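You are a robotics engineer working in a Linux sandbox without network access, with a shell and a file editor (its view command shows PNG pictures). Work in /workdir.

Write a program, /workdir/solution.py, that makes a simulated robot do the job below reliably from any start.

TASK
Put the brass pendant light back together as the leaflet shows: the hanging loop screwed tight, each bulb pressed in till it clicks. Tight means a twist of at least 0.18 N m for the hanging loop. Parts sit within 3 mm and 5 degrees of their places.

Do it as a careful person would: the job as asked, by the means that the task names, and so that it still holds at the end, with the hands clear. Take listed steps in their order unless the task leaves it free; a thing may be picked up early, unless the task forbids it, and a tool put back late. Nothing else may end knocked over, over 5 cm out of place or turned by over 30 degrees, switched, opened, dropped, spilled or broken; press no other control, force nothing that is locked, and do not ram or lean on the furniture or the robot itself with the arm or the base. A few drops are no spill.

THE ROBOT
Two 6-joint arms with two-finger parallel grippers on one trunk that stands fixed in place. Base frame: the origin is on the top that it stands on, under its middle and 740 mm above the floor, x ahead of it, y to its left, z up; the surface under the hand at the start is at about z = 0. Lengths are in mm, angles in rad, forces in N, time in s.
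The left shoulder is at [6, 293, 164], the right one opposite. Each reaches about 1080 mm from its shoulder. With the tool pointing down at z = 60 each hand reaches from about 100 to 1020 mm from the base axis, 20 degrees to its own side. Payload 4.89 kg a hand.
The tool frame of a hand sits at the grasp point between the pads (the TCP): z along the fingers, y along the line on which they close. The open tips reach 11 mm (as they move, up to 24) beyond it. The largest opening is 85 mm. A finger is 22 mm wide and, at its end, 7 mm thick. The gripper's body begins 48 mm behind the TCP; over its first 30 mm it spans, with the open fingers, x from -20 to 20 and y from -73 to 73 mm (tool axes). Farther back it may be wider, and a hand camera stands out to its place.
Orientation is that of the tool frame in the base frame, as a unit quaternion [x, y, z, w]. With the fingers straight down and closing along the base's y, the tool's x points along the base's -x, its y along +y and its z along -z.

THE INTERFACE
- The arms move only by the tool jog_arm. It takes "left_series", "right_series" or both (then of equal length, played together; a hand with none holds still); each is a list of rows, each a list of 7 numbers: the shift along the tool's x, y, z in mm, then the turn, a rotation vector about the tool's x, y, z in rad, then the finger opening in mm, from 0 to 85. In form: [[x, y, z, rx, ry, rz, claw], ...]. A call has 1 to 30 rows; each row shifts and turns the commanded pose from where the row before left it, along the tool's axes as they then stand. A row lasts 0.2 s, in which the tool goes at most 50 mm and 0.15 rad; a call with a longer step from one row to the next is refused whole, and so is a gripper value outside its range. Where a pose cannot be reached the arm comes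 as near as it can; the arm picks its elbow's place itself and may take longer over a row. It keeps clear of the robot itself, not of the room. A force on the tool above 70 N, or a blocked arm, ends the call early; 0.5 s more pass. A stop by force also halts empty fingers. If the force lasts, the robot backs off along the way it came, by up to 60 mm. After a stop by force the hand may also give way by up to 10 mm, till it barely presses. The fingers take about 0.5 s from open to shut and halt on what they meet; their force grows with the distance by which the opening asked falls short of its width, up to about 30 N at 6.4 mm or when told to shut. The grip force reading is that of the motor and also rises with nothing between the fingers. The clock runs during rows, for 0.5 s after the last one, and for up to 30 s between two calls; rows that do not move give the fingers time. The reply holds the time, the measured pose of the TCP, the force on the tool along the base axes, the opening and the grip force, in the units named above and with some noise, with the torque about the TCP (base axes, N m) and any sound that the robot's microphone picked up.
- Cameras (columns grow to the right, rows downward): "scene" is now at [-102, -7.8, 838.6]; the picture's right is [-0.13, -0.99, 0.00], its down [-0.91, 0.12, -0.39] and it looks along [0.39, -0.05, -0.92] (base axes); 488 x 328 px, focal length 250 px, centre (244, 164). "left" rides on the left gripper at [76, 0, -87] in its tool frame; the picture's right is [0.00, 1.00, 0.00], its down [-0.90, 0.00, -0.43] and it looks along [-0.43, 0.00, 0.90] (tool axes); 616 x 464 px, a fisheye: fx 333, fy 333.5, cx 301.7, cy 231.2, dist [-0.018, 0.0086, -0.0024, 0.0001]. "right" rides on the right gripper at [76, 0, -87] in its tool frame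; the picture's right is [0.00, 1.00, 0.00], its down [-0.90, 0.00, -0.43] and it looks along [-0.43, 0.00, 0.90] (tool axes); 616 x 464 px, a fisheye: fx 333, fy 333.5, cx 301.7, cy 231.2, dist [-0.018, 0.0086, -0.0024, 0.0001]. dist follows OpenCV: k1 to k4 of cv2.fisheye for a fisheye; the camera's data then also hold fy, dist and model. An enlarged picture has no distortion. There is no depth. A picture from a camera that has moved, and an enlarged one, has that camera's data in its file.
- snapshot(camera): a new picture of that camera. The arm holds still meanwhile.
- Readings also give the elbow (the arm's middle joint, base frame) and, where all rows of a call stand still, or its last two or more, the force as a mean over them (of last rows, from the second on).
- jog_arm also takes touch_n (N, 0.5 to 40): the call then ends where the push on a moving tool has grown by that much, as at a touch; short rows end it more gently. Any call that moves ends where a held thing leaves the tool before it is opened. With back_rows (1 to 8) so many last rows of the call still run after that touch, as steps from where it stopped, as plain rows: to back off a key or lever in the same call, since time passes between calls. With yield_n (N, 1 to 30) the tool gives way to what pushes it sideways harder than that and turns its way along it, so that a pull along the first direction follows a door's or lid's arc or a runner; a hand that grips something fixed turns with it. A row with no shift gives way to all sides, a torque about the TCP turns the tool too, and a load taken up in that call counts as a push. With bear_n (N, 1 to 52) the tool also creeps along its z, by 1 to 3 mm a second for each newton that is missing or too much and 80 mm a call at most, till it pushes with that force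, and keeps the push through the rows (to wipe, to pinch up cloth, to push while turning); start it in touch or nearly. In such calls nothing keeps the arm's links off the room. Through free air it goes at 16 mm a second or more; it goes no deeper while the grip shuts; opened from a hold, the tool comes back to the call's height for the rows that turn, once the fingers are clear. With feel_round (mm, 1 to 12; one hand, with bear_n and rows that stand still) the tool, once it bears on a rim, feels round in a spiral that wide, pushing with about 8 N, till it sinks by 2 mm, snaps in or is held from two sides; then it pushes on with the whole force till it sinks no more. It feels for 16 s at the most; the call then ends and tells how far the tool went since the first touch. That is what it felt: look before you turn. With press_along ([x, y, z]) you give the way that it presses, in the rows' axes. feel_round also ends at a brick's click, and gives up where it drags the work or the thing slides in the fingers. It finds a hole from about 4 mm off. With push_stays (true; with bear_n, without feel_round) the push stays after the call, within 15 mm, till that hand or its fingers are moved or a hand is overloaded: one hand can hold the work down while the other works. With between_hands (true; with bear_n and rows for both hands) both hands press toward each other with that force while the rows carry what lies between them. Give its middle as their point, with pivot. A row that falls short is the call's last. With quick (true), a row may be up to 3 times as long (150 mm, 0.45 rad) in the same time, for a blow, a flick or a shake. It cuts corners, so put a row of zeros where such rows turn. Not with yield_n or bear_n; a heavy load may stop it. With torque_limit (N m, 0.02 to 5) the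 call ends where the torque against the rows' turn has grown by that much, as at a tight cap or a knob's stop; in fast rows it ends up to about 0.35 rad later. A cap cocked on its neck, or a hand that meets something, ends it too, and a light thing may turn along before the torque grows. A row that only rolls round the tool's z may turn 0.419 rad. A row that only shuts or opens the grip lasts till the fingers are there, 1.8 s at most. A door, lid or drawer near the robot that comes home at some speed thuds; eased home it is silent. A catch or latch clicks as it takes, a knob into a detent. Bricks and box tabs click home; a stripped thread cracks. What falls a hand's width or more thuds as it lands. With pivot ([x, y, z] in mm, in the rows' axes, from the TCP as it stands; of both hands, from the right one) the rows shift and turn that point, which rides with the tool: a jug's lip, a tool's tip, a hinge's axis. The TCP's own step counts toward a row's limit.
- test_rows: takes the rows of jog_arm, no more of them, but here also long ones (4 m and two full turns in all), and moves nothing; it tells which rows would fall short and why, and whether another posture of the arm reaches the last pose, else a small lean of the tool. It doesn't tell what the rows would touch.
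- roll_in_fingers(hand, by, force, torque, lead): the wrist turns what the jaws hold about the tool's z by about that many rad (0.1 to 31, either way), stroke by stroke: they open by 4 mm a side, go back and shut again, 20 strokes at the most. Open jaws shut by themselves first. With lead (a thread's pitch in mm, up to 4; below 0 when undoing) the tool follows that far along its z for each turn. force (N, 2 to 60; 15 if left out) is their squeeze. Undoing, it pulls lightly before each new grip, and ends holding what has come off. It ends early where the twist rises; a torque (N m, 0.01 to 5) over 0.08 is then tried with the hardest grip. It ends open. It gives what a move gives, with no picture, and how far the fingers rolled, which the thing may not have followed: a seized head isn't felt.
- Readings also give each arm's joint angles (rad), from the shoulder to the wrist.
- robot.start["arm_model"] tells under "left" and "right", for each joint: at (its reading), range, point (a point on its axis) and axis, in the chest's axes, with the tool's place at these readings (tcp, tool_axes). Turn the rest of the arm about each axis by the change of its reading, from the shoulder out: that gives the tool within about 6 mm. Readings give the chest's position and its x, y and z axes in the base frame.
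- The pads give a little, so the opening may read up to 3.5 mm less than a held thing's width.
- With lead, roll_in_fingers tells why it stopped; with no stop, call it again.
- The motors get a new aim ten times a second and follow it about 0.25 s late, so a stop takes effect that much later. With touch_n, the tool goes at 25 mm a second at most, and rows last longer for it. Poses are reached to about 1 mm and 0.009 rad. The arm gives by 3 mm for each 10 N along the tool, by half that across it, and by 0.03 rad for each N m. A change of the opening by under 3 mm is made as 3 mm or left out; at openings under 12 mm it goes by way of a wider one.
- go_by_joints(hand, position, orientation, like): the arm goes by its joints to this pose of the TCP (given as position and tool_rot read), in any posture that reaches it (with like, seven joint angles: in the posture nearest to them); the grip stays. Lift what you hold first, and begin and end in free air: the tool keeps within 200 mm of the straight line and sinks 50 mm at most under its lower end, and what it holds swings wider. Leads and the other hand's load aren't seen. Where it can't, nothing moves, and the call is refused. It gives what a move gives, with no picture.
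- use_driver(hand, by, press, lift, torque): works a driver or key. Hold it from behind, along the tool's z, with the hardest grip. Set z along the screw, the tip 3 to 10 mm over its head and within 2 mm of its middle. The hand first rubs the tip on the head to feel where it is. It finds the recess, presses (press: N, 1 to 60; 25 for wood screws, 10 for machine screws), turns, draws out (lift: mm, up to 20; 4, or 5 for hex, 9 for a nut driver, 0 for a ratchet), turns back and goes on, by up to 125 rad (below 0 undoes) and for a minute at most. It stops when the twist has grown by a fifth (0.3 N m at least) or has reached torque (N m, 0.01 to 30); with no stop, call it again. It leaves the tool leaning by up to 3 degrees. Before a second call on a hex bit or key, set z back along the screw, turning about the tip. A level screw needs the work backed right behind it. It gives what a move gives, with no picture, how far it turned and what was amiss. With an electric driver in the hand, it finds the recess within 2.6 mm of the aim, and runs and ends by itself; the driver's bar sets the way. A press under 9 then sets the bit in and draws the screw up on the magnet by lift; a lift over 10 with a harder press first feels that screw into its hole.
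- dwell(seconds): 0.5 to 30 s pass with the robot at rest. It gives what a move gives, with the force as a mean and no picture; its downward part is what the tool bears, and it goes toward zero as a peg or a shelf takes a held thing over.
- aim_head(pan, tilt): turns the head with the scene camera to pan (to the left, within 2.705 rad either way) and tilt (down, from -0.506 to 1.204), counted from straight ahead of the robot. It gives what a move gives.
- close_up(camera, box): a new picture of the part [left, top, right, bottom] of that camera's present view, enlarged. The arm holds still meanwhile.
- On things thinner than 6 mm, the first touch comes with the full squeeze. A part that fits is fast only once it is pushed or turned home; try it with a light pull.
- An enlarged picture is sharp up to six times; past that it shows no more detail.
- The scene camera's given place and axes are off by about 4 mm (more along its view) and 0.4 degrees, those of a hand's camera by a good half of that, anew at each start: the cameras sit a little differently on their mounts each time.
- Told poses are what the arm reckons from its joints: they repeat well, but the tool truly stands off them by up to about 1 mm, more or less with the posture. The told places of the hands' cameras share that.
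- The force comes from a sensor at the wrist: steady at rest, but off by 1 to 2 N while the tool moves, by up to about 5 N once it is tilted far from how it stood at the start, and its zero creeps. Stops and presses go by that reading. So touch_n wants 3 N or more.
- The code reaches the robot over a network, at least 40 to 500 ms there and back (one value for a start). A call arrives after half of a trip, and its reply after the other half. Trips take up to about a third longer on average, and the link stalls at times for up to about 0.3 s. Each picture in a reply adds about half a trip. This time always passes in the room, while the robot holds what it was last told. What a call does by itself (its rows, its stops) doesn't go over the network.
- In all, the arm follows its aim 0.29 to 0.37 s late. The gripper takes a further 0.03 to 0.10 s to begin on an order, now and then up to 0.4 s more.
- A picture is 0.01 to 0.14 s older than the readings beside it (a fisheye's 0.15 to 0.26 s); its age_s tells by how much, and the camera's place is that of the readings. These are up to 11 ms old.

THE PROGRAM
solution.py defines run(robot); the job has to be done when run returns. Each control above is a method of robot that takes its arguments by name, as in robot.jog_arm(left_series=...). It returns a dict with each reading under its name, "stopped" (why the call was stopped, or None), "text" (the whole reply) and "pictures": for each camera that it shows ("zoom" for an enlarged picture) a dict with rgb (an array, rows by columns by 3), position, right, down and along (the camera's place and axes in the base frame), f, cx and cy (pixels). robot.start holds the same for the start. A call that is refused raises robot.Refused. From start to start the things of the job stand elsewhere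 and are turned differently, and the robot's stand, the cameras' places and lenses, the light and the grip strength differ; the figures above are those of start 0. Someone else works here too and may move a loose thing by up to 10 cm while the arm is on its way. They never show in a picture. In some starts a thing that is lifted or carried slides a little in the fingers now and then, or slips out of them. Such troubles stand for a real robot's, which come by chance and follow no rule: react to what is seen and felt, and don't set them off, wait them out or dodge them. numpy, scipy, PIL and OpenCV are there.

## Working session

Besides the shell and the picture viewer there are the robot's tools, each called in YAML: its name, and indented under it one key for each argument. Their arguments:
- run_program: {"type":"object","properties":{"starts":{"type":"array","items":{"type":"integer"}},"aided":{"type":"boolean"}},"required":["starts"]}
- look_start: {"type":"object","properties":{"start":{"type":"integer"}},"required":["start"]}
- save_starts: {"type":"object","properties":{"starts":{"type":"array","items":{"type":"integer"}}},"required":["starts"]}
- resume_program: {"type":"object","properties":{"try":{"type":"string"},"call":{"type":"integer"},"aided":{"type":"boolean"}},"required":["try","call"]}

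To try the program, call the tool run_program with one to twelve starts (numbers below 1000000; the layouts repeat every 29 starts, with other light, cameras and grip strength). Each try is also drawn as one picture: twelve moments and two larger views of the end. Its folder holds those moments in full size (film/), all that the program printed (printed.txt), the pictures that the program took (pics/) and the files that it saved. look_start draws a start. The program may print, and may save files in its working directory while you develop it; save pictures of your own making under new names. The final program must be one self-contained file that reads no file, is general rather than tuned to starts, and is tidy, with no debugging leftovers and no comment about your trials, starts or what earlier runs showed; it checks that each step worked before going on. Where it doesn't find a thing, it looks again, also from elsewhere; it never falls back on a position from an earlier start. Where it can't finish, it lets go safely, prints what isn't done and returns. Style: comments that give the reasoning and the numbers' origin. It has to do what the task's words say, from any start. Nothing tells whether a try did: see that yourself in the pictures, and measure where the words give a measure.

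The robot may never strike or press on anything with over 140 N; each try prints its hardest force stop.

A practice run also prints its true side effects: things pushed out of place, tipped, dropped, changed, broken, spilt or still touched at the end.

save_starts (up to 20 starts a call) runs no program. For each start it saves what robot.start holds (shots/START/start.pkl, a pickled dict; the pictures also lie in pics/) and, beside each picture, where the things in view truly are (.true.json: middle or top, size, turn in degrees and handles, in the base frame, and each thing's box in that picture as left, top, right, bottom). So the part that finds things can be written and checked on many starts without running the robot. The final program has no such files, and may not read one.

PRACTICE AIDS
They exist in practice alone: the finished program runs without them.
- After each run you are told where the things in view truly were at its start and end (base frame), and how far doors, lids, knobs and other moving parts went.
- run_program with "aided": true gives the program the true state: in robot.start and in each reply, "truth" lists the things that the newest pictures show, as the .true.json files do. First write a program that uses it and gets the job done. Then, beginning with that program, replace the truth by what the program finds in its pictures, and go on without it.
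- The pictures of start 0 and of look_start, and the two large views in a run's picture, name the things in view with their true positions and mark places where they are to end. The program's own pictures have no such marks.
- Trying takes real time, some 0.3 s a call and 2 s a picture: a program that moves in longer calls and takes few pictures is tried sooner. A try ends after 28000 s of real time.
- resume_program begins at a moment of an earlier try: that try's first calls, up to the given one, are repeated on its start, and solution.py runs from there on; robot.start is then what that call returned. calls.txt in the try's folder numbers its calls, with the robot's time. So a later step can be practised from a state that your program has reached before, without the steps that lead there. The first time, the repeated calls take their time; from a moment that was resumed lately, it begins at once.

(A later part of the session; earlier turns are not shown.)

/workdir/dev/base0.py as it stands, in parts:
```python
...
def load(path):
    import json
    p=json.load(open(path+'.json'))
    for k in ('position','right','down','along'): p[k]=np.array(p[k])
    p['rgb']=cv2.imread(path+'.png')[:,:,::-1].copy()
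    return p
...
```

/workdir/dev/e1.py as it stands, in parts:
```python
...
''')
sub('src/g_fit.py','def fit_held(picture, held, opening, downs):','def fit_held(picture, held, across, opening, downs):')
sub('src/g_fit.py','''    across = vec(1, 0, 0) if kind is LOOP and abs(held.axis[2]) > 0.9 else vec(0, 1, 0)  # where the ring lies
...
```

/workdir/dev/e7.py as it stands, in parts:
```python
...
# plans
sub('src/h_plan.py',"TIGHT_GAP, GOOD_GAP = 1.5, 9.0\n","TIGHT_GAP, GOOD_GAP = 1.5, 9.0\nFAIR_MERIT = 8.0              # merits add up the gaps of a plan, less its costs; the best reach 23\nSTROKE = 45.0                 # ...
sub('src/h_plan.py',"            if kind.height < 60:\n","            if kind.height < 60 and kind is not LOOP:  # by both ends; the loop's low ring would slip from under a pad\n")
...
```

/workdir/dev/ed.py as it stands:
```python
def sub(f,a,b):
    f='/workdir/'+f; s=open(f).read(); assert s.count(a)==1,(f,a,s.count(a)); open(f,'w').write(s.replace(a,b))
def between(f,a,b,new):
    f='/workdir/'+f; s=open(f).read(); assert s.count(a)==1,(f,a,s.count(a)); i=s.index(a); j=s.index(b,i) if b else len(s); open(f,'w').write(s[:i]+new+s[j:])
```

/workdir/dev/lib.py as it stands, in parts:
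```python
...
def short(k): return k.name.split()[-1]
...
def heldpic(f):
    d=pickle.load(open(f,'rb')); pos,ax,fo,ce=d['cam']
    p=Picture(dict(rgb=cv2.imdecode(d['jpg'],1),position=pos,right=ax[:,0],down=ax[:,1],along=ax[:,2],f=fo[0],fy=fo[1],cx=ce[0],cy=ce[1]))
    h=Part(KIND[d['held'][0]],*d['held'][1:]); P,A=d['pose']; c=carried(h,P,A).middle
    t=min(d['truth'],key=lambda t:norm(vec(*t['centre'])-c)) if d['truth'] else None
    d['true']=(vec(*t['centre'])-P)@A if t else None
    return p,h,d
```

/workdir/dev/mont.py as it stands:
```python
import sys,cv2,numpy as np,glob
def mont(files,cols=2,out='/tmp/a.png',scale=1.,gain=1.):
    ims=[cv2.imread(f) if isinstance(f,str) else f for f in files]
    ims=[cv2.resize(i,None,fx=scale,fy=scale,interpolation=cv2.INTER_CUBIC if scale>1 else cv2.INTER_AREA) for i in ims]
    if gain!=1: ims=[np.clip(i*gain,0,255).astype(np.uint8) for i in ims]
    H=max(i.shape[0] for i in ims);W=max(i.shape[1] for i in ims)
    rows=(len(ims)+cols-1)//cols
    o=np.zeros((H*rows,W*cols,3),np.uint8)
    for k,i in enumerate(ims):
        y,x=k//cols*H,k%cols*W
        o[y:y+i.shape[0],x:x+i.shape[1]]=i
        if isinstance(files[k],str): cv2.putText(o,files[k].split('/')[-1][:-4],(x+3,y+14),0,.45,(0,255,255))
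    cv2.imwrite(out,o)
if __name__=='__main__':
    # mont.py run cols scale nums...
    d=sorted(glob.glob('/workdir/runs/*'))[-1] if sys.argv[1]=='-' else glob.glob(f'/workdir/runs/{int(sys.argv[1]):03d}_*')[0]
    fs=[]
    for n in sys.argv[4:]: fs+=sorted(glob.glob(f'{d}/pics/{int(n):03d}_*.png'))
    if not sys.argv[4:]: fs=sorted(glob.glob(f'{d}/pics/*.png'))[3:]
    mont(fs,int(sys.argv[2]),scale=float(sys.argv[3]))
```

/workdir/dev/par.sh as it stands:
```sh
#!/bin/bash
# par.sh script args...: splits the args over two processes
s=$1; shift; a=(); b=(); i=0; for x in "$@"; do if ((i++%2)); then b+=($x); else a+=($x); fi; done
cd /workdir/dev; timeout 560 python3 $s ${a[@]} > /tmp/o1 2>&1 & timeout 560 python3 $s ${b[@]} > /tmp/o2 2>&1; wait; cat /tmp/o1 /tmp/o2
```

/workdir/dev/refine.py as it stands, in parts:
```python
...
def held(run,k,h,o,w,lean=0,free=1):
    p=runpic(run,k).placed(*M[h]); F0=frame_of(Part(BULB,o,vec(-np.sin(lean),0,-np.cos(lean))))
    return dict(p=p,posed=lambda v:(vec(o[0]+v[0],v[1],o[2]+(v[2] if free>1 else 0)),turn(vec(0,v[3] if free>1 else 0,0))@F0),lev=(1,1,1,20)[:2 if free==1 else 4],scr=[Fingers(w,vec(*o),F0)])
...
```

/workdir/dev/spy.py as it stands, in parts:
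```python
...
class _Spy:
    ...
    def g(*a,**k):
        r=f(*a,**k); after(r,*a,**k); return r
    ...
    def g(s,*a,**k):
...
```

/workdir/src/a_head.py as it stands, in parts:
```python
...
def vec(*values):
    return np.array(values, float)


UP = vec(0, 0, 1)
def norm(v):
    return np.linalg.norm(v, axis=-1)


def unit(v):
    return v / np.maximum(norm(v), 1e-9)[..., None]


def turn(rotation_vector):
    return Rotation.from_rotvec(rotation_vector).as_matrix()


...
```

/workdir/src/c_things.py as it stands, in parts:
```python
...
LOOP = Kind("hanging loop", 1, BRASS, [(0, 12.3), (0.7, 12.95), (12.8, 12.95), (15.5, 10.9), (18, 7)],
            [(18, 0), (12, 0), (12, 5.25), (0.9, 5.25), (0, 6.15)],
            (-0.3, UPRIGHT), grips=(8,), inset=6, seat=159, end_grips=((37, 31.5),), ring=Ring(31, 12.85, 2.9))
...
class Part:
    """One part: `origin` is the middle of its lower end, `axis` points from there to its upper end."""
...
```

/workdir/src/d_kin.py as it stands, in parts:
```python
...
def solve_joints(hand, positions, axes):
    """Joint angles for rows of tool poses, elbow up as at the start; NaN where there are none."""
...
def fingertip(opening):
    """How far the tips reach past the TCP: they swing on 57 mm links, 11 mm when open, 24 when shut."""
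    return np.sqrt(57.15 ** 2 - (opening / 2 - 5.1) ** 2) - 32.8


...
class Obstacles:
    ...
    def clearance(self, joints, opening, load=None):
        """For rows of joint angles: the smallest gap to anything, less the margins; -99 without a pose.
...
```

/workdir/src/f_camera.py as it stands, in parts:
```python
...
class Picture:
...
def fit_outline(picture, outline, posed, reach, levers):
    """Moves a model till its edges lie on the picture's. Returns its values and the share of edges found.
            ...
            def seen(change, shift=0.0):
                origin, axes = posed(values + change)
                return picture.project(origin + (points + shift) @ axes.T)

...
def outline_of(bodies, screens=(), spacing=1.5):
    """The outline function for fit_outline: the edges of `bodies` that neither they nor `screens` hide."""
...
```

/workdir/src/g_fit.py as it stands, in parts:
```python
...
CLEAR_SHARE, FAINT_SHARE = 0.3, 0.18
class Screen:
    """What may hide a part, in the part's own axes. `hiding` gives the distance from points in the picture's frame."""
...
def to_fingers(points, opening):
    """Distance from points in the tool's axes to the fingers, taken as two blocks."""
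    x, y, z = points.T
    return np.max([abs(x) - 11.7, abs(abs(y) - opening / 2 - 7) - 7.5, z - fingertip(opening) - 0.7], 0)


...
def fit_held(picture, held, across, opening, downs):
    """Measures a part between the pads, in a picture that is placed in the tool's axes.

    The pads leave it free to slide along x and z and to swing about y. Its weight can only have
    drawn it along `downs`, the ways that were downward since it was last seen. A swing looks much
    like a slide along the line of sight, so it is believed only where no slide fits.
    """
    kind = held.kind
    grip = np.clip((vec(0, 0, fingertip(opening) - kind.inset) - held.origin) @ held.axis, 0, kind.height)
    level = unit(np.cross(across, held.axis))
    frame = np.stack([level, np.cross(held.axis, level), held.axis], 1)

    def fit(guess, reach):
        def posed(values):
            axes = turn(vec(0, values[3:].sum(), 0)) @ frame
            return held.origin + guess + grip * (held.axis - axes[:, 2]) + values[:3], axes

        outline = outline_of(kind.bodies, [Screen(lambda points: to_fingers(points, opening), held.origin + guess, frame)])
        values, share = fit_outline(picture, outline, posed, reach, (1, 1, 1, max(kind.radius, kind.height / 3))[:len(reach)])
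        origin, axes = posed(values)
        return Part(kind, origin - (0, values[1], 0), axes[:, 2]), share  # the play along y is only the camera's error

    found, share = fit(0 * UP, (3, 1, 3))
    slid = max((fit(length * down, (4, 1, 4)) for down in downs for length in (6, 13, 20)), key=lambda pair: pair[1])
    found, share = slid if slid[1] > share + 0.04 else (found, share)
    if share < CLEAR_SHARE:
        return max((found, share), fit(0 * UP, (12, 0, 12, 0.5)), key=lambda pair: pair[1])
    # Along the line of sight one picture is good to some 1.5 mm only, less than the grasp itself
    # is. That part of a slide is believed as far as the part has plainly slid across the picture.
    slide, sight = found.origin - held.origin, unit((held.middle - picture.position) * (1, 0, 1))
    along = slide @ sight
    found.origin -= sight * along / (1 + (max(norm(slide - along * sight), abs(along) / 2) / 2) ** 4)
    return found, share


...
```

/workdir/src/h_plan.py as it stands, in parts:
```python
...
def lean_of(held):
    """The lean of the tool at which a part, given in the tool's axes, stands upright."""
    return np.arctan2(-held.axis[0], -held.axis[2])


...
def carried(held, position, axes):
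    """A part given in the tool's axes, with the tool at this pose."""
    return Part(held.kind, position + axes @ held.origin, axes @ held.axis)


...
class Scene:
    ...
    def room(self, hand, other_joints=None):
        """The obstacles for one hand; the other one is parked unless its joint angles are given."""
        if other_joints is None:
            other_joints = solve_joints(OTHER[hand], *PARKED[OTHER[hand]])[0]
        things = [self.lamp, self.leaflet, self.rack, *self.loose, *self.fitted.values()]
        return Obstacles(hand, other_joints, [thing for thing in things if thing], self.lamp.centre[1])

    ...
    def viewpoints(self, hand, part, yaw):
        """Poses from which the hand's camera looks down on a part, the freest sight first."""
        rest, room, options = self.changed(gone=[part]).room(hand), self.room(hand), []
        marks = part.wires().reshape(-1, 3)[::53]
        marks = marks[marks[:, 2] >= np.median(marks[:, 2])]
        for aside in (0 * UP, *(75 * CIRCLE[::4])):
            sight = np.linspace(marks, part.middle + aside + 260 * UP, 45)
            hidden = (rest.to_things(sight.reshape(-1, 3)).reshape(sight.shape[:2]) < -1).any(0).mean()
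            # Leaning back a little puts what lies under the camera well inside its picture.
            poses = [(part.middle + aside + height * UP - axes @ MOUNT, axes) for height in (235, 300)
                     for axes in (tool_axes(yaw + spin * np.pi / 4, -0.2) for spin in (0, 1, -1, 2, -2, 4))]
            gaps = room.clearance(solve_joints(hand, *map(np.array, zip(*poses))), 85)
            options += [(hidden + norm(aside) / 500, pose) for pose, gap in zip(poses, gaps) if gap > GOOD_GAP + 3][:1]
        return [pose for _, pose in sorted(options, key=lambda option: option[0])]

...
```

```bash
cd /workdir/runs; grep -B12 -A14 "passed its limit" 029_start39/log.txt | cut -c1-250 | head -40; echo; grep -A9 "plan PUSH" 029_start*/log.txt | cut -c10-220
```

```text
  22   27.7   lamp [300.3 -30.5   0. ] 0.0 missing [] rack [ 230.5 -286.2    0. ] leaflet [500.8 269.8   0. ] (21s) ['column[117.   3.]', 'dish[308.  73.]', 'dish[396. 406.]', 'dish[334. 307.]', 'shade[ 552. -384.]', 'shade[ 586. -188.]', 'shade[ 352
  25   52.3    peg [405.6 -29.8   0. ] moved [0.3 0.7 0. ] 0.67
  28   55.4    peg [247.9  61.1   0. ] moved [0.2 0.7 0. ] 0.67
  31   58.5    peg [ 247.8 -121.     0. ] moved [0.  0.4 0. ] 0.66
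  34   61.3    peg [300.4 -29.7   0. ] moved [0.2 0.8 0. ] 0.44
  39   71.1    peg [405.7 -30.    0. ] moved [0.4 0.5 0. ] 0.66
  42   74.2    peg [247.9  60.9   0. ] moved [0.1 0.4 0. ] 0.66
  45   77.4    peg [ 248.  -120.7    0. ] moved [0.3 0.7 0. ] 0.67
  48   80.1    peg [300.8 -30.    0. ] moved [0.5 0.4 0. ] 0.52
  48   80.1 STEP column
  48   80.1   plan PUSH loop at [232.6 -26.7   9.2] right from [253.2  -0.1  41.9] by [-39.  -22.5   0. ] z [ 0.2  0.1 -1. ] bite 7.1 gap 2.5 (31s)
  54  120.4    rest loop [232.8 -26.4   9.2] moved [0.2 0.3 0. ] yaw -87 (3) share 0.50 reach 7 true-est [ 0.2 -0.6 -0.2] tilt 107 yaw 1.0
  56  125.8       jog_ r {} at [283.6 -31.5 146.5] F [-8.   1.3  3. ] w 0.0 | stopped in row 7 (right hand): the force on the tool passed its limit at 73 N (the reading ['stops so far: 1, the hardest at 73 N']
  56  125.8 TROUBLE in travel : the right hand was stopped in row 7 (right hand): the force on the tool passed its limit at 73 N (the readings are from after the stop); the commanded pose is now the measured one
  56  125.8 RECOVER
  56  125.8 STEP column
  56  125.8   plan PUSH loop at [232.8 -26.4   9.2] right from [233.6 -38.5  41.7] by [-22.5  39.    0. ] z [ 0.4  0.2 -0.9] bite 6.9 gap 4.5 (15s)
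  56  125.8    no travel right [289.7 -26.4 143.9]
  58  148.3       jog_ r {} at [366.3 -27.9 143.2] F [0.2 0.5 0.9] w 85.0 |  ['stops so far: 1, the hardest at 73 N']
  60  148.3    rest loop [233.  -26.9   9.2] moved [1.  0.2 0. ] yaw -87 (-9) share 0.48 reach 7 true-est [-0.  -0.1 -0.2] tilt 107 yaw 1.0
  62  156.2       jog_ r {} at [234.7 -39.  140. ] F [-0.4  0.3 -0.9] w 0.0 |  ['stops so far: 1, the hardest at 73 N']
  63  163.1       jog_ r {'touch_n': 5.0} at [217.1  -9.2  40.4] F [-0.3 -0.8 -0.5] w 0.0 |  ['stops so far: 1, the hardest at 73 N']
  64  164.5       jog_ r {'touch_n': 5.0} at [214.4  -4.8  40.8] F [-0.5 -0.1 -1.1] w 0.0 | stopped in row 3 (right hand): TOUCH; the  ['stops so far: 1, the hardest at 73 N']
  65  167.7       jog_ r {} at [234.1 -38.2 134.6] F [-0.2  0.5 -1.2] w 0.0 |  ['stops so far: 1, the hardest at 73 N']
  67  172.8       jog_ r {} at [273.3   3.6 143.7] F [0.  0.4 0.4] w 85.0 |  ['stops so far: 1, the hardest at 73 N']
  68  172.8   CHANGE gone ['loop[216.   3.   9.]'] new ['loop[220.  -2.   9.] r-0.3 true-est [ 2.6 -0.6 -0.2] tilt 107 yaw -9.0']
  68  172.8 STEP column
  68  172.8   plan column at [117.4   2.6  35. ] right fit lean -0 tilt 0 w 26 gap 7.1 merit 22.1 (2s)

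39/log.txt:  48   80.1   plan PUSH loop at [232.6 -26.7   9.2] right from [253.2  -0.1  41.9] by [-39.  -22.5   0. ] z [ 0.2  0.1 -1. ] bite 7.1 gap 2.5 (31s)
39/log.txt-  54  120.4    rest loop [232.8 -26.4   9.2] moved [0.2 0.3 0. ] yaw -87 (3) share 0.50 reach 7 true-est [ 0.2 -0.6 -0.2] tilt 107 yaw 1.0
39/log.txt-  56  125.8       jog_ r {} at [283.6 -31.5 146.5] F [-8.   1.3  3. ] w 0.0 | stopped in row 7 (right hand): the force on the tool passed its limit at 73 N (the reading ['stops so far: 1, the hardest 
39/log.txt-  56  125.8 TROUBLE in travel : the right hand was stopped in row 7 (right hand): the force on the tool passed its limit at 73 N (the readings are from after the stop); the commanded pose is now the m
39/log.txt-  56  125.8 RECOVER
39/log.txt-  56  125.8 STEP column
39/log.txt:  56  125.8   plan PUSH loop at [232.8 -26.4   9.2] right from [233.6 -38.5  41.7] by [-22.5  39.    0. ] z [ 0.4  0.2 -0.9] bite 6.9 gap 4.5 (15s)
39/log.txt-  56  125.8    no travel right [289.7 -26.4 143.9]
39/log.txt-  58  148.3       jog_ r {} at [366.3 -27.9 143.2] F [0.2 0.5 0.9] w 85.0 |  ['stops so far: 1, the hardest at 73 N']
39/log.txt-  60  148.3    rest loop [233.  -26.9   9.2] moved [1.  0.2 0. ] yaw -87 (-9) share 0.48 reach 7 true-est [-0.  -0.1 -0.2] tilt 107 yaw 1.0
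39/log.txt-  62  156.2       jog_ r {} at [234.7 -39.  140. ] F [-0.4  0.3 -0.9] w 0.0 |  ['stops so far: 1, the hardest at 73 N']
39/log.txt-  63  163.1       jog_ r {'touch_n': 5.0} at [217.1  -9.2  40.4] F [-0.3 -0.8 -0.5] w 0.0 |  ['stops so far: 1, the hardest at 73 N']
39/log.txt-  64  164.5       jog_ r {'touch_n': 5.0} at [214.4  -4.8  40.8] F [-0.5 -0.1 -1.1] w 0.0 | stopped in row 3 (right hand): TOUCH; the  ['stops so far: 1, the hardest at 73 N']
39/log.txt-  65  167.7       jog_ r {} at [234.1 -38.2 134.6] F [-0.2  0.5 -1.2] w 0.0 |  ['stops so far: 1, the hardest at 73 N']
39/log.txt-  67  172.8       jog_ r {} at [273.3   3.6 143.7] F [0.  0.4 0.4] w 85.0 |  ['stops so far: 1, the hardest at 73 N']
39/log.txt-  68  172.8   CHANGE gone ['loop[216.   3.   9.]'] new ['loop[220.  -2.   9.] r-0.3 true-est [ 2.6 -0.6 -0.2] tilt 107 yaw -9.0']
```

```bash
cd /workdir/runs; grep -B16 -A45 "does not go down" 029_start59/log.txt | cut -c1-270
```

```text
 579 1368.8 STEP shade
 579 1368.8 PRESS_HOME
 585 1387.7       jog_ r {'touch_n': 5.0} at [306.2 -29.4 143.6] F [ 0.3  0.9 -0.1] w 72.4 |  []
 586 1389.3   gripped w 57.1 (57.7) gap 5.0
 587 1391.2       jog_ r {'touch_n': 12.0} at [306.7 -29.8 143.8] F [0.6 0.5 0.5] w 57.1 | stopped in row 6 (right hand): TOUCH; the  []
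 588 1391.2    held shade moved [-6.2  0.  -1.7] lean -13.0 (-13.1) share 0.39 true-est [-1.7 -1.2  0.3] tilt 14 yaw 144.0
 590 1395.4       jog_ r {'touch_n': 12.0} at [306.7 -29.8 143.6] F [ 0.7 -0.1  0.8] w 57.1 | stopped in row 5 (right hand): TOUCH; the  []
 591 1395.4    held shade moved [-0.  0. -0.] lean -13.0 (0.0) share 0.37 true-est [-1.8 -1.2  0.4] tilt 13 yaw 144.0
 593 1399.3       jog_ r {'touch_n': 12.0} at [306.7 -30.  143.4] F [ 0.7 -0.3  0.6] w 57.1 | stopped in row 5 (right hand): TOUCH; the  []
 594 1399.3    held shade moved [-0.  0. -0.] lean -13.0 (0.0) share 0.36 true-est [-1.8 -1.   0.6] tilt 13 yaw 144.0
 596 1403.3       jog_ r {'touch_n': 12.0} at [306.8 -30.  143.4] F [ 0.7 -0.1  0.5] w 57.1 | stopped in row 6 (right hand): TOUCH; the  []
 597 1403.3    held shade moved [0. 0. 0.] lean -13.0 (0.0) share 0.37 true-est [-1.9 -1.   0.7] tilt 13 yaw 144.0
 599 1407.2       jog_ r {'touch_n': 12.0} at [306.9 -30.  143.4] F [0.4 0.9 1. ] w 57.1 | stopped in row 5 (right hand): TOUCH; the  []
 600 1407.2    held shade moved [-0.  0. -0.] lean -13.0 (0.0) share 0.37 true-est [-2.  -1.   0.6] tilt 13 yaw 144.0
 602 1411.2       jog_ r {'touch_n': 12.0} at [306.8 -29.9 143.4] F [ 0.8 -0.2  0.2] w 57.1 | stopped in row 6 (right hand): TOUCH; the  []
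 603 1411.2    held shade moved [0.1 0.  0. ] lean -13.0 (0.0) share 0.37 true-est [-1.8 -1.1  0.7] tilt 13 yaw 144.0
 604 1413.3 TROUBLE in lower : the frosted glass shade does not go down onto its seat
 605 1414.4       jog_ r {'touch_n': 24.0} at [306.  -29.9 143.6] F [ 2.9 -0.8  2.1] w 57.1 |  []
 608 1419.1 RECOVER
 608 1419.1 STEP shade
 608 1419.1 PRESS_HOME
 613 1430.3       jog_ l {'touch_n': 5.0} at [305.9 -30.4 185.3] F [ 0.  -0.1  1.4] w 72.4 | stopped in row 5 (left hand): TOUCH; the c []
 614 1431.3 TROUBLE in reach : the hand met something on its way to the frosted glass shade
 614 1431.3 RECOVER
 614 1431.3 STEP shade
 614 1431.3 PRESS_HOME
 619 1444.7       jog_ r {'touch_n': 5.0} at [306.9 -28.4 138.2] F [ 0.2  0.5 -0.5] w 72.4 |  []
 620 1446.3   gripped w 57.6 (57.7) gap 5.0
 621 1448.3       jog_ r {'touch_n': 12.0} at [307.  -28.3 138.3] F [0.4 0.7 0.3] w 57.6 | stopped in row 5 (right hand): TOUCH; the  []
 621 1448.3   lowered to [ 0.  -0.  -0.1]
 626 1457.5 FINAL [('dish', [148.0, -121.0, 73.0], 0), ('sleeve', [305.0, -30.0, 93.0], 0), ('shade', [148.0, -121.0, 121.0], 0), ('dish', [148.0, 61.0, 73.0], 0), ('sleeve', [147.0, -121.0, 93.0], 0), ('shade', [301.0, -35.0, 125.0], 13), ('dish', [305.0, -29.0, 73.0],
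 626 1457.5 END cpu 272
```

```bash
cd /workdir/runs; awk '$1>=520 && $1<=579' 029_start59/log.txt | cut -c1-250; sed -n 55,56p 029_start39/calls.txt; ls 029_start59 | grep '^o05[5-9]\|^o06'
```

```text
 522 1216.7    rest shade [340.   26.7  28.9] moved [ 0.6 -0.2  0. ] yaw 84 (-1) share 0.44 reach 7 true-est [-1.   1.3  0.1] tilt 90 yaw 174.0
 522 1216.7 TROUBLE in step : the frosted glass shade has to be taken in another way
 522 1216.7 RECOVER
 522 1216.7 STEP shade
 522 1216.7   plan shade at [340.   26.7  28.9] right fit lean 45 tilt 46 w 58 gap 4.8 merit 16.7 (10s)
 528 1239.4    rest shade [338.8  28.1  28.9] moved [-1.2  1.   0. ] yaw -96 (1) share 0.71 reach 7 true-est [ 0.2 -0.1  0.1] tilt 90 yaw 174.0
 528 1239.4 TROUBLE in step : the frosted glass shade has to be taken in another way
 528 1239.4 RECOVER
 528 1239.4 STEP shade
 528 1239.4   plan shade at [ 220.  -441.7   49.9] right fit lean -30 tilt 30 w 58 gap 6.9 merit 17.7 (7s)
 532 1254.5    rest shade [ 218.8 -440.8   49.9] moved [-1.2  0.9  0. ] yaw 0 (0) share 0.50 reach 7 true-est [-0.8 -0.2  0.1] tilt 0 yaw 107.0
 535 1262.9       jog_ r {'touch_n': 5.0} at [ 221.1 -440.9   67.3] F [ 0.   0.7 -1.9] w 72.1 |  []
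 536 1262.9    rest shade [ 218.6 -440.7   49.9] moved [-0.2  0.1  0. ] yaw 0 (0) share 0.55 reach 4 true-est [-0.6 -0.3  0.1] tilt 0 yaw 107.0
 537 1265.3   gripped w 56.4 (57.7) gap 6.9
 538 1267.3       jog_ r {'touch_n': 12.0} at [ 220.9 -440.6   91.9] F [-0.2  0.5 -3.3] w 56.4 |  []
 543 1277.5    held shade moved [0.2 0.  0.2] lean -30.1 (0.0) share 0.57 true-est [-0.7 -0.6 -0.3] tilt 0 yaw 166.0
 544 1279.9   lined up peg 1 yaw 60 gap 21.6 miss [-0.3 -0.1]
 545 1286.8       jog_ r {'touch_n': 12.0} at [150.5  64.2 138.5] F [ 1.  -1.2  4.8] w 56.4 |  []
 546 1288.0       jog_ r {'touch_n': 12.0} at [150.5  64.3 138.4] F [-0.3 -3.3 14.8] w 56.4 |  []
 546 1288.0   lowered to [0.2 0.5 0.4]
 550 1292.9    seat shade -2.3 share 0.31 true-est [ 0.3 -0.3  0.6] tilt 0 yaw 166.0
 550 1292.9 STEP shade
 550 1292.9   plan shade at [338.8  28.1  28.9] left fit lean 75 tilt 23 w 58 gap 6.9 merit 14.1 (4s)
 556 1310.2    rest shade [339.6  27.2  28.9] moved [ 0.8 -0.1  0. ] yaw -96 (0) share 0.66 reach 7 true-est [-0.6  0.8  0.1] tilt 90 yaw 174.0
 559 1323.9       jog_ l {'touch_n': 5.0} at [342.8  36.7  33.6] F [1.1 0.  1. ] w 72.4 |  []
 560 1323.9    rest shade [338.4  27.3  28.9] moved [-1.2  0.1  0. ] yaw -96 (-0) share 0.44 reach 4 true-est [0.6 0.7 0.1] tilt 90 yaw 174.0
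 561 1327.8   gripped w 55.9 (57.7) gap 6.9
 562 1330.9       jog_ l {'touch_n': 12.0} at [364.1  49.1  61.4] F [ 0.8 -0.2 -1. ] w 55.9 |  []
 566 1339.6    held shade moved [ 7.4 -0.  16. ] lean 74.9 (0.0) share 0.34 true-est [-3.3 12.8 11.7] tilt 5 yaw 150.0
 569 1343.9    held shade moved [0.3 0.  0.2] lean 74.9 (0.0) share 0.35 true-est [-4.  13.3 12.1] tilt 5 yaw 150.0
 571 1347.5   lined up peg 0 yaw 285 gap 20.9 miss [0.3 0.3]
 572 1352.8       jog_ l {'touch_n': 12.0} at [300.8 -10.3 153.2] F [-1.4  0.5  0. ] w 55.9 | stopped in row 23 (left hand): TOUCH; the  []
 573 1352.8    held shade moved [-2.5  0.  -0.1] lean 74.9 (0.0) share 0.31 true-est [-3.9 15.1  8.3] tilt 8 yaw 150.0
 574 1362.2       jog_ l {'bear_n': 10, 'feel_round': 5} at [303.2 -11.  121.8] F [-1.2 -0.4  1.2] w 55.9 | stopped in row 3 (left hand): it sank and bears again, or is held from two sides; the comm ['the left tool went since the first touch: [2.5, -
 575 1363.9       jog_ l {'touch_n': 12.0} at [303.  -11.  121.7] F [-1.   0.   2.2] w 55.9 | stopped in row 5 (left hand): TOUCH; the c []
 575 1363.9   lowered to [2.5 0.1 1.6]
 579 1368.8    seat shade 4.2 share 0.35 true-est [-2.8 -6.2  5.6] tilt 16 yaw 148.0
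 579 1368.8 STEP shade
 579 1368.8 PRESS_HOME
55 123.8 s test_rows
56 125.8 s jog_arm
o0550_seat.jpg
o0556_rest.jpg
o0560_rest.jpg
o0566_held.jpg
o0569_held.jpg
o0573_held.jpg
o0579_seat.jpg
o0588_held.jpg
o0591_held.jpg
o0594_held.jpg
o0597_held.jpg
o0600_held.jpg
o0603_held.jpg
```

```bash
cd /workdir/dev; cat m.py; python3 m.py $(ls /workdir/runs/029_start59/o0{560,566,573,579,588}*.jpg) /workdir/runs/029_start59/pics/$(ls /workdir/runs/029_start59/pics | grep png | tail -1)
```

```text
# m.py cols size files(globs)... -> /tmp/m.png
import sys,cv2,numpy as np,glob
cols,size=int(sys.argv[1]),int(sys.argv[2]); ims=[]
for g in sys.argv[3:]:
    for f in sorted(glob.glob('/workdir/runs/'+g)):
        im=cv2.imread(f); s=size/max(im.shape[:2]); im=cv2.resize(im,None,fx=s,fy=s,interpolation=cv2.INTER_AREA); o=np.zeros((size,size,3),np.uint8); o[:im.shape[0],:im.shape[1]]=im[:size,:size]
        cv2.putText(o,f.split('runs/')[1],(2,size-5),0,.4,(0,255,0)); ims.append(o)
ims+=[0*ims[0]]*(-len(ims)%cols)
cv2.imwrite('/tmp/m.png',np.vstack([np.hstack(ims[i:i+cols]) for i in range(0,len(ims),cols)]))Traceback (most recent call last):
  File "/workdir/dev/m.py", line 3, in <module>
    cols,size=int(sys.argv[1]),int(sys.argv[2]); ims=[]
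              ~~~^^^^^^^^^^^^^
ValueError: invalid literal for int() with base 10: '/workdir/runs/029_start59/o0560_rest.jpg'
```

View /tmp/m.png

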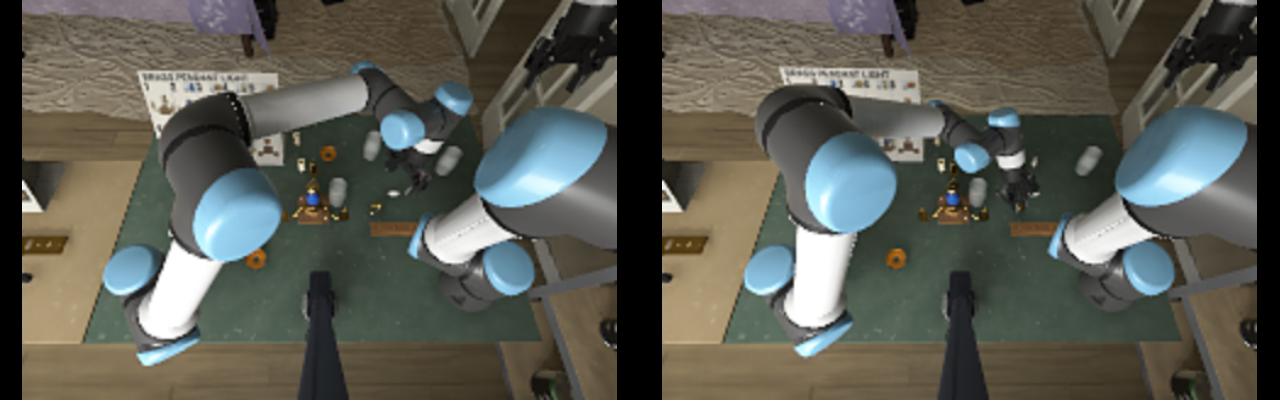

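```bash
cd /workdir/dev; python3 m.py 3 420 '029_start59/o0560*' '029_start59/o0566*' '029_start59/o0573*' '029_start59/o0579*' '029_start59/o0588*' '029_start59/film/11*'
```

```text
(no output)
```

View /tmp/m.png

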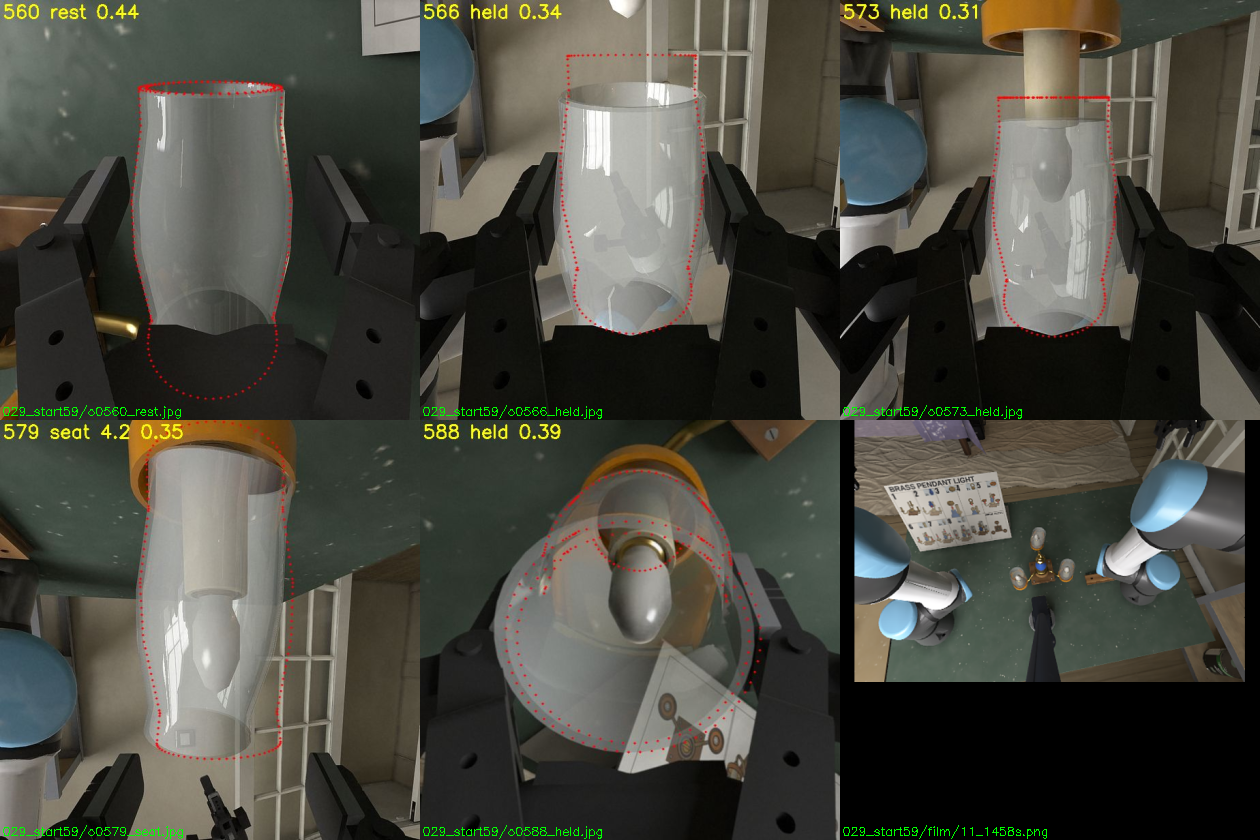

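```bash
cd /workdir; sed -n 67,136p src/f_camera.py; cat dev/h1.py
```

```text
def edge_field(image, blur):
    """For each pixel (a, b, c): an edge with the normal (x, y) scores a x² + b x y + c y², up to 1.

    The colour gradient is measured against the strongest one close by, so that a faint outline
    counts about as much as a glint, and against the picture's own grain.
    """
    smooth = cv2.GaussianBlur(image, (0, 0), blur)
    x, y = (cv2.Sobel(smooth, cv2.CV_32F, *order, scale=blur / 8) for order in ((1, 0), (0, 1)))
    field = np.dstack([(x * x).sum(2), 2 * (x * y).sum(2), (y * y).sum(2)])
    power = field[..., 0] + field[..., 2]
    width = 2 * int(1.5 * blur + 0.5) + 1
    peak = cv2.dilate(power, cv2.getStructuringElement(cv2.MORPH_ELLIPSE, (width, width)))
    return field / (peak + 8 * np.percentile(power[::4, ::4], 35) + 3)[..., None]


def fit_outline(picture, outline, posed, reach, levers):
    """Moves a model till its edges lie on the picture's. Returns its values and the share of edges found.

    outline(camera): points on the edges that a camera at that place sees, and the edges' directions
    posed(values):   the model's origin and axes for some values, all zero at the first guess
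    reach, levers:   for each value how far to search, and how many mm of edge one unit of it moves
    """
    values, reach, levers = np.zeros(len(reach)), np.array(reach, float), np.array(levers, float)
    per_mm = picture.focal[0] / norm(posed(values)[0] - picture.position)
    # The steps shrink from about a sixth of the reach to a fraction of a pixel.
    step = max((reach * levers).max() / (12 if len(reach) < 3 else 6), 0.5 / per_mm)
    counts, fields = np.ceil(reach * levers / step).astype(int), {}
    candidates = [values]
    while True:
        blur = round(max(1.3, 0.65 * step * per_mm), 1)
        if blur not in fields:
            fields[blur] = edge_field(picture.rgb, blur)
        moves = np.array(list(itertools.product(*(range(-n, n + 1) for n in counts)))) * step / levers
        found = []
        for values in candidates:
            origin, axes = posed(values)
            points, directions = outline((picture.position - origin) @ axes)

            def seen(change, shift=0.0):
                origin, axes = posed(values + change)
                return picture.project(origin + (points + shift) @ axes.T)

            pixels = seen(0)
            x, y = unit(seen(0, 0.1 * directions) - pixels).T
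            weights = np.stack([y * y, -x * y, x * x], 1).astype(np.float32)
            slopes = np.array([(seen(change) - seen(-change)) / (2 * change.sum()) for change in np.diag(1 / levers)])
            shown = max(picture.shows(pixels).sum(), len(pixels) / 2, 1)
            scores = (sample(fields[blur], pixels + np.tensordot(moves, slopes, 1)) * weights).sum((1, 2)) / shown
            # The best few separate peaks are followed up, as the first steps are coarse.
            for _ in range(3 if len(candidates) == 1 and step * per_mm > 2.5 else 1):
                best = scores.argmax()
                found.append((scores[best], values + moves[best]))
                scores[(abs(moves - moves[best]) * levers).max(1) < 2.1 * step] = -1
        found.sort(key=lambda pair: -pair[0])
        if step * per_mm < 0.3:
            return found[0][1], float(found[0][0])
        candidates = [values for _, values in found[:3 if step * per_mm > 2.5 else 1]]
        step, counts = step / 2, np.full(len(reach), 3 if len(reach) < 4 else 2)


def outline_of(bodies, screens=(), spacing=1.5):
    """The outline function for fit_outline: the edges of `bodies` that neither they nor `screens` hide."""
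    def outline(camera):
        points, directions = (np.vstack(found) for found in zip(*(body.edges(camera, spacing) for body in bodies)))
        sight = points[:, None] + unit(camera - points)[:, None] * np.r_[0:6:0.5, 6:70:1.0, 70:120:2.0][:, None]
        # A line of sight that only grazes a surface counts as free.
        hidden = np.any([(body.distance(sight) < -0.15).any(1) for body in (*bodies, *screens)], 0)
        return points[~hidden], directions[~hidden]
    return outline

from lib import *
for r in sys.argv[1:]:
    for f in sorted(glob.glob(f'/workdir/runs/{r}/h*.pkl')):
        p,h,d=heldpic(f)
        if os.environ.get('K') and short(h.kind) not in os.environ['K']: continue
        g,s=fit_held(p,h,d.get('across',vec(0,1,0)),d['w'],d['downs'])
        e=(d['true']-g.middle) if d['true'] is not None else None
        print(r,f[-8:-4],short(h.kind),f'lean {np.degrees(lean_of(h)):.0f} share {s:.2f} moved',g.origin-h.origin,'err',e,flush=True)
```

```bash
cd /workdir/dev; cat > h3.py <<'E'
from lib import *
def fits(picture, held, across, opening, downs):
    kind = held.kind
    grip = np.clip((vec(0, 0, fingertip(opening) - kind.inset) - held.origin) @ held.axis, 0, kind.height)
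    level = unit(np.cross(across, held.axis)); frame = np.stack([level, np.cross(held.axis, level), held.axis], 1)
    def fit(guess, reach):
        def posed(values):
            axes = turn(vec(0, values[3:].sum(), 0)) @ frame
            return held.origin + guess + grip * (held.axis - axes[:, 2]) + values[:3], axes
        outline = outline_of(kind.bodies, [Screen(lambda points: to_fingers(points, opening), held.origin + guess, frame)])
        values, share = fit_outline(picture, outline, posed, reach, (1, 1, 1, max(kind.radius, kind.height / 3))[:len(reach)])
        origin, axes = posed(values)
        return Part(kind, origin - (0, values[1], 0), axes[:, 2]), share
    return fit(0*UP,(3,1,3)), max((fit(l * down, (4, 1, 4)) for down in downs for l in (6, 13, 20)), key=lambda p: p[1]), fit(0*UP,(3,0,3,.3)), max((fit(l * down, (4, 0, 4,.25)) for down in downs[[0,-1]][:len(downs)] for l in (6, 13)), key=lambda p: p[1])
out=[]
for r in sys.argv[1:]:
    for f in sorted(glob.glob(f'/workdir/runs/{r}/h*.pkl')):
        p,h,d=heldpic(f)
        if d['true'] is None or (h.kind is LOOP and r.startswith('027')): continue
        t=min(d['truth'],key=lambda t:norm(vec(*t['centre'])-carried(h,*d['pose']).middle))
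        F=fits(p,h,d.get('across',vec(0,1,0)),d['w'],d['downs'])
        out.append((r,f[-8:-4],short(h.kind),np.degrees(lean_of(h)),t['tilt'],[(s,norm((d['true']-g.middle)[[0,2]]),np.degrees(lean_of(g)-lean_of(h))) for g,s in F]))
        pickle.dump(out,open(f'/tmp/h3_{sys.argv[1]}.pkl','wb'))
E
rm -f /tmp/h3_*; time ./par.sh h3.py $(cd ../runs; ls -d 029_* 027_start{44,45,52,34,41,49})
cat > h4.py <<'E'
import pickle,glob,numpy as np
R=[x for f in glob.glob('/tmp/h3_*.pkl') for x in pickle.load(open(f,'rb'))]; print(len(R))
for r,c,k,lean,tilt,F in R:
    cur=1 if F[1][0]>F[0][0]+.04 else 0
    if F[cur][1]>3 or max(F[2][0],F[3][0])>F[cur][0]+.04 or F[cur][0]<.36: print(r[9:],c,k,f'lean {lean:.0f} tilt {tilt}',cur,' | '.join(f'{s:.2f} e{e:.1f} s{w:.0f}' for s,e,w in F))
E
python3 h4.py
```

```text
200
34 0442 sleeve lean -30 tilt 0 0 0.71 e1.0 s0 | 0.71 e1.1 s0 | 0.77 e1.0 s-0 | 0.77 e1.2 s-0
44 1503 sleeve lean -30 tilt 0 0 0.63 e1.2 s0 | 0.63 e1.2 s0 | 0.64 e1.3 s-0 | 0.70 e0.9 s1
44 1620 bulb lean -90 tilt 0 0 0.65 e0.9 s0 | 0.65 e0.8 s0 | 0.69 e1.2 s-1 | 0.66 e2.6 s-2
54 0107 loop lean 77 tilt 4 0 0.37 e2.2 s0 | 0.37 e2.2 s0 | 0.59 e0.6 s4 | 0.60 e0.7 s4
45 0060 shade lean -0 tilt 4 1 0.31 e2.0 s0 | 0.36 e5.5 s0 | 0.41 e1.0 s-4 | 0.41 e1.2 s-3
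52 0984 dish lean -30 tilt 1 0 0.73 e1.4 s0 | 0.71 e1.4 s0 | 0.78 e1.4 s-1 | 0.75 e1.4 s-1
52 1005 sleeve lean 0 tilt 1 0 0.42 e2.0 s0 | 0.41 e1.9 s0 | 0.43 e1.6 s-0 | 0.48 e13.7 s12
43 0148 loop lean -77 tilt 0 0 0.40 e3.1 s0 | 0.40 e3.2 s0 | 0.40 e3.2 s-0 | 0.39 e3.7 s-3
43 0348 bulb lean -90 tilt 0 0 0.57 e1.0 s0 | 0.57 e1.0 s0 | 0.61 e2.2 s-1 | 0.60 e3.0 s-2
59 0241 dish lean -150 tilt 0 0 0.43 e3.1 s0 | 0.38 e1.3 s0 | 0.49 e2.3 s1 | 0.49 e2.3 s1
59 0267 dish lean 45 tilt 4 0 0.29 e2.5 s0 | 0.29 e2.5 s0 | 0.69 e0.8 s3 | 0.68 e0.8 s4
59 0566 shade lean 75 tilt 5 1 0.29 e3.7 s0 | 0.34 e17.6 s0 | 0.41 e0.9 s6 | 0.41 e4.4 s5
59 0569 shade lean 75 tilt 5 0 0.35 e18.0 s0 | 0.30 e18.0 s0 | 0.34 e18.5 s-1 | 0.34 e18.5 s-1
59 0573 shade lean 75 tilt 8 0 0.31 e18.5 s0 | 0.29 e32.7 s0 | 0.33 e19.7 s-6 | 0.31 e20.3 s-9
59 0588 shade lean 0 tilt 14 0 0.26 e6.7 s0 | 0.27 e18.1 s0 | 0.30 e5.4 s-7 | 0.30 e15.7 s-6
real	4m21.771s
user	7m44.514s
sys	0m16.659s
```

```bash
cd /workdir/dev; cat > e8.py <<'E'
from ed import *
between('src/g_fit.py',"    The pads leave it free to slide","    kind = held.kind",'''    The pads leave it free to slide along x and z and to swing about y. Its weight can only have
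    drawn it along `downs`, the ways that were downward since it was last seen. Either is believed
    only if it fits plainly better, since more freedom alone gains up to 0.05 in the share.
    """
''')
between('src/g_fit.py',"    found, share = fit(0 * UP, (3, 1, 3))","    along = slide @ sight",'''    fits = [(0, fit(0 * UP, (3, 1, 3))), (0.05, fit(0 * UP, (3, 0, 3, 0.3)))]
    fits += [(0.04, fit(length * down, (4, 1, 4))) for down in downs for length in (6, 13, 20)]
    found, share = max(fits, key=lambda pair: pair[1][1] - pair[0])[1]
    if share < CLEAR_SHARE:
        return max((found, share), fit(0 * UP, (12, 0, 12, 0.5)), key=lambda pair: pair[1])
    # Along the line of sight one picture is good to some 1.5 mm only, less than the grasp itself
    # is. That part of a slide is believed as far as the part has plainly slid across the picture.
    slide = found.origin - held.origin + grip * (found.axis - held.axis)
    sight = unit((held.middle - picture.position) * (1, 0, 1))
''')
sub('src/h_plan.py',"""            gaps = room.clearance(solve_joints(hand, *map(np.array, zip(*poses))), 85)
""","""            # The fingers must be free to open and shut there.
            gaps = np.min([room.clearance(solve_joints(hand, *map(np.array, zip(*poses))), opening) for opening in (85, 42, 0)], 0)
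""")
E
python3 e8.py; ls ../runs/029_start59/pics | tail -8; grep -h "seat shade" ../runs/029*/log.txt ../runs/027*/log.txt | cut -c1-110 | awk '{print $5,$7}' | tr '\n' ';'
```

```text
648_zoom.json
648_zoom.png
651_zoom.json
651_zoom.png
654_zoom.json
654_zoom.png
657_zoom.json
657_zoom.png
0.4 0.36;2.7 0.32;0.7 0.44;-1.6 0.33;1.4 0.54;0.6 0.61;-0.7 0.33;1.3 0.59;2.0 0.47;1.8 0.36;1.4 0.46;0.9 0.60;2.1 0.39;1.6 0.51;2.9 0.34;1.7 0.60;-2.3 0.31;4.2 0.35;0.8 0.49;1.9 0.53;1.8 0.62;1.0 0.59;0.5 0.55;1.4 0.47;1.7 0.52;0.9 0.57;-0.6 0.34;-0.8 0.35;1.7 0.48;0.6 0.59;0.2 0.39;1.2 0.56;0.4 0.45;2.2 0.39;1.2 0.57;1.5 0.53;
```

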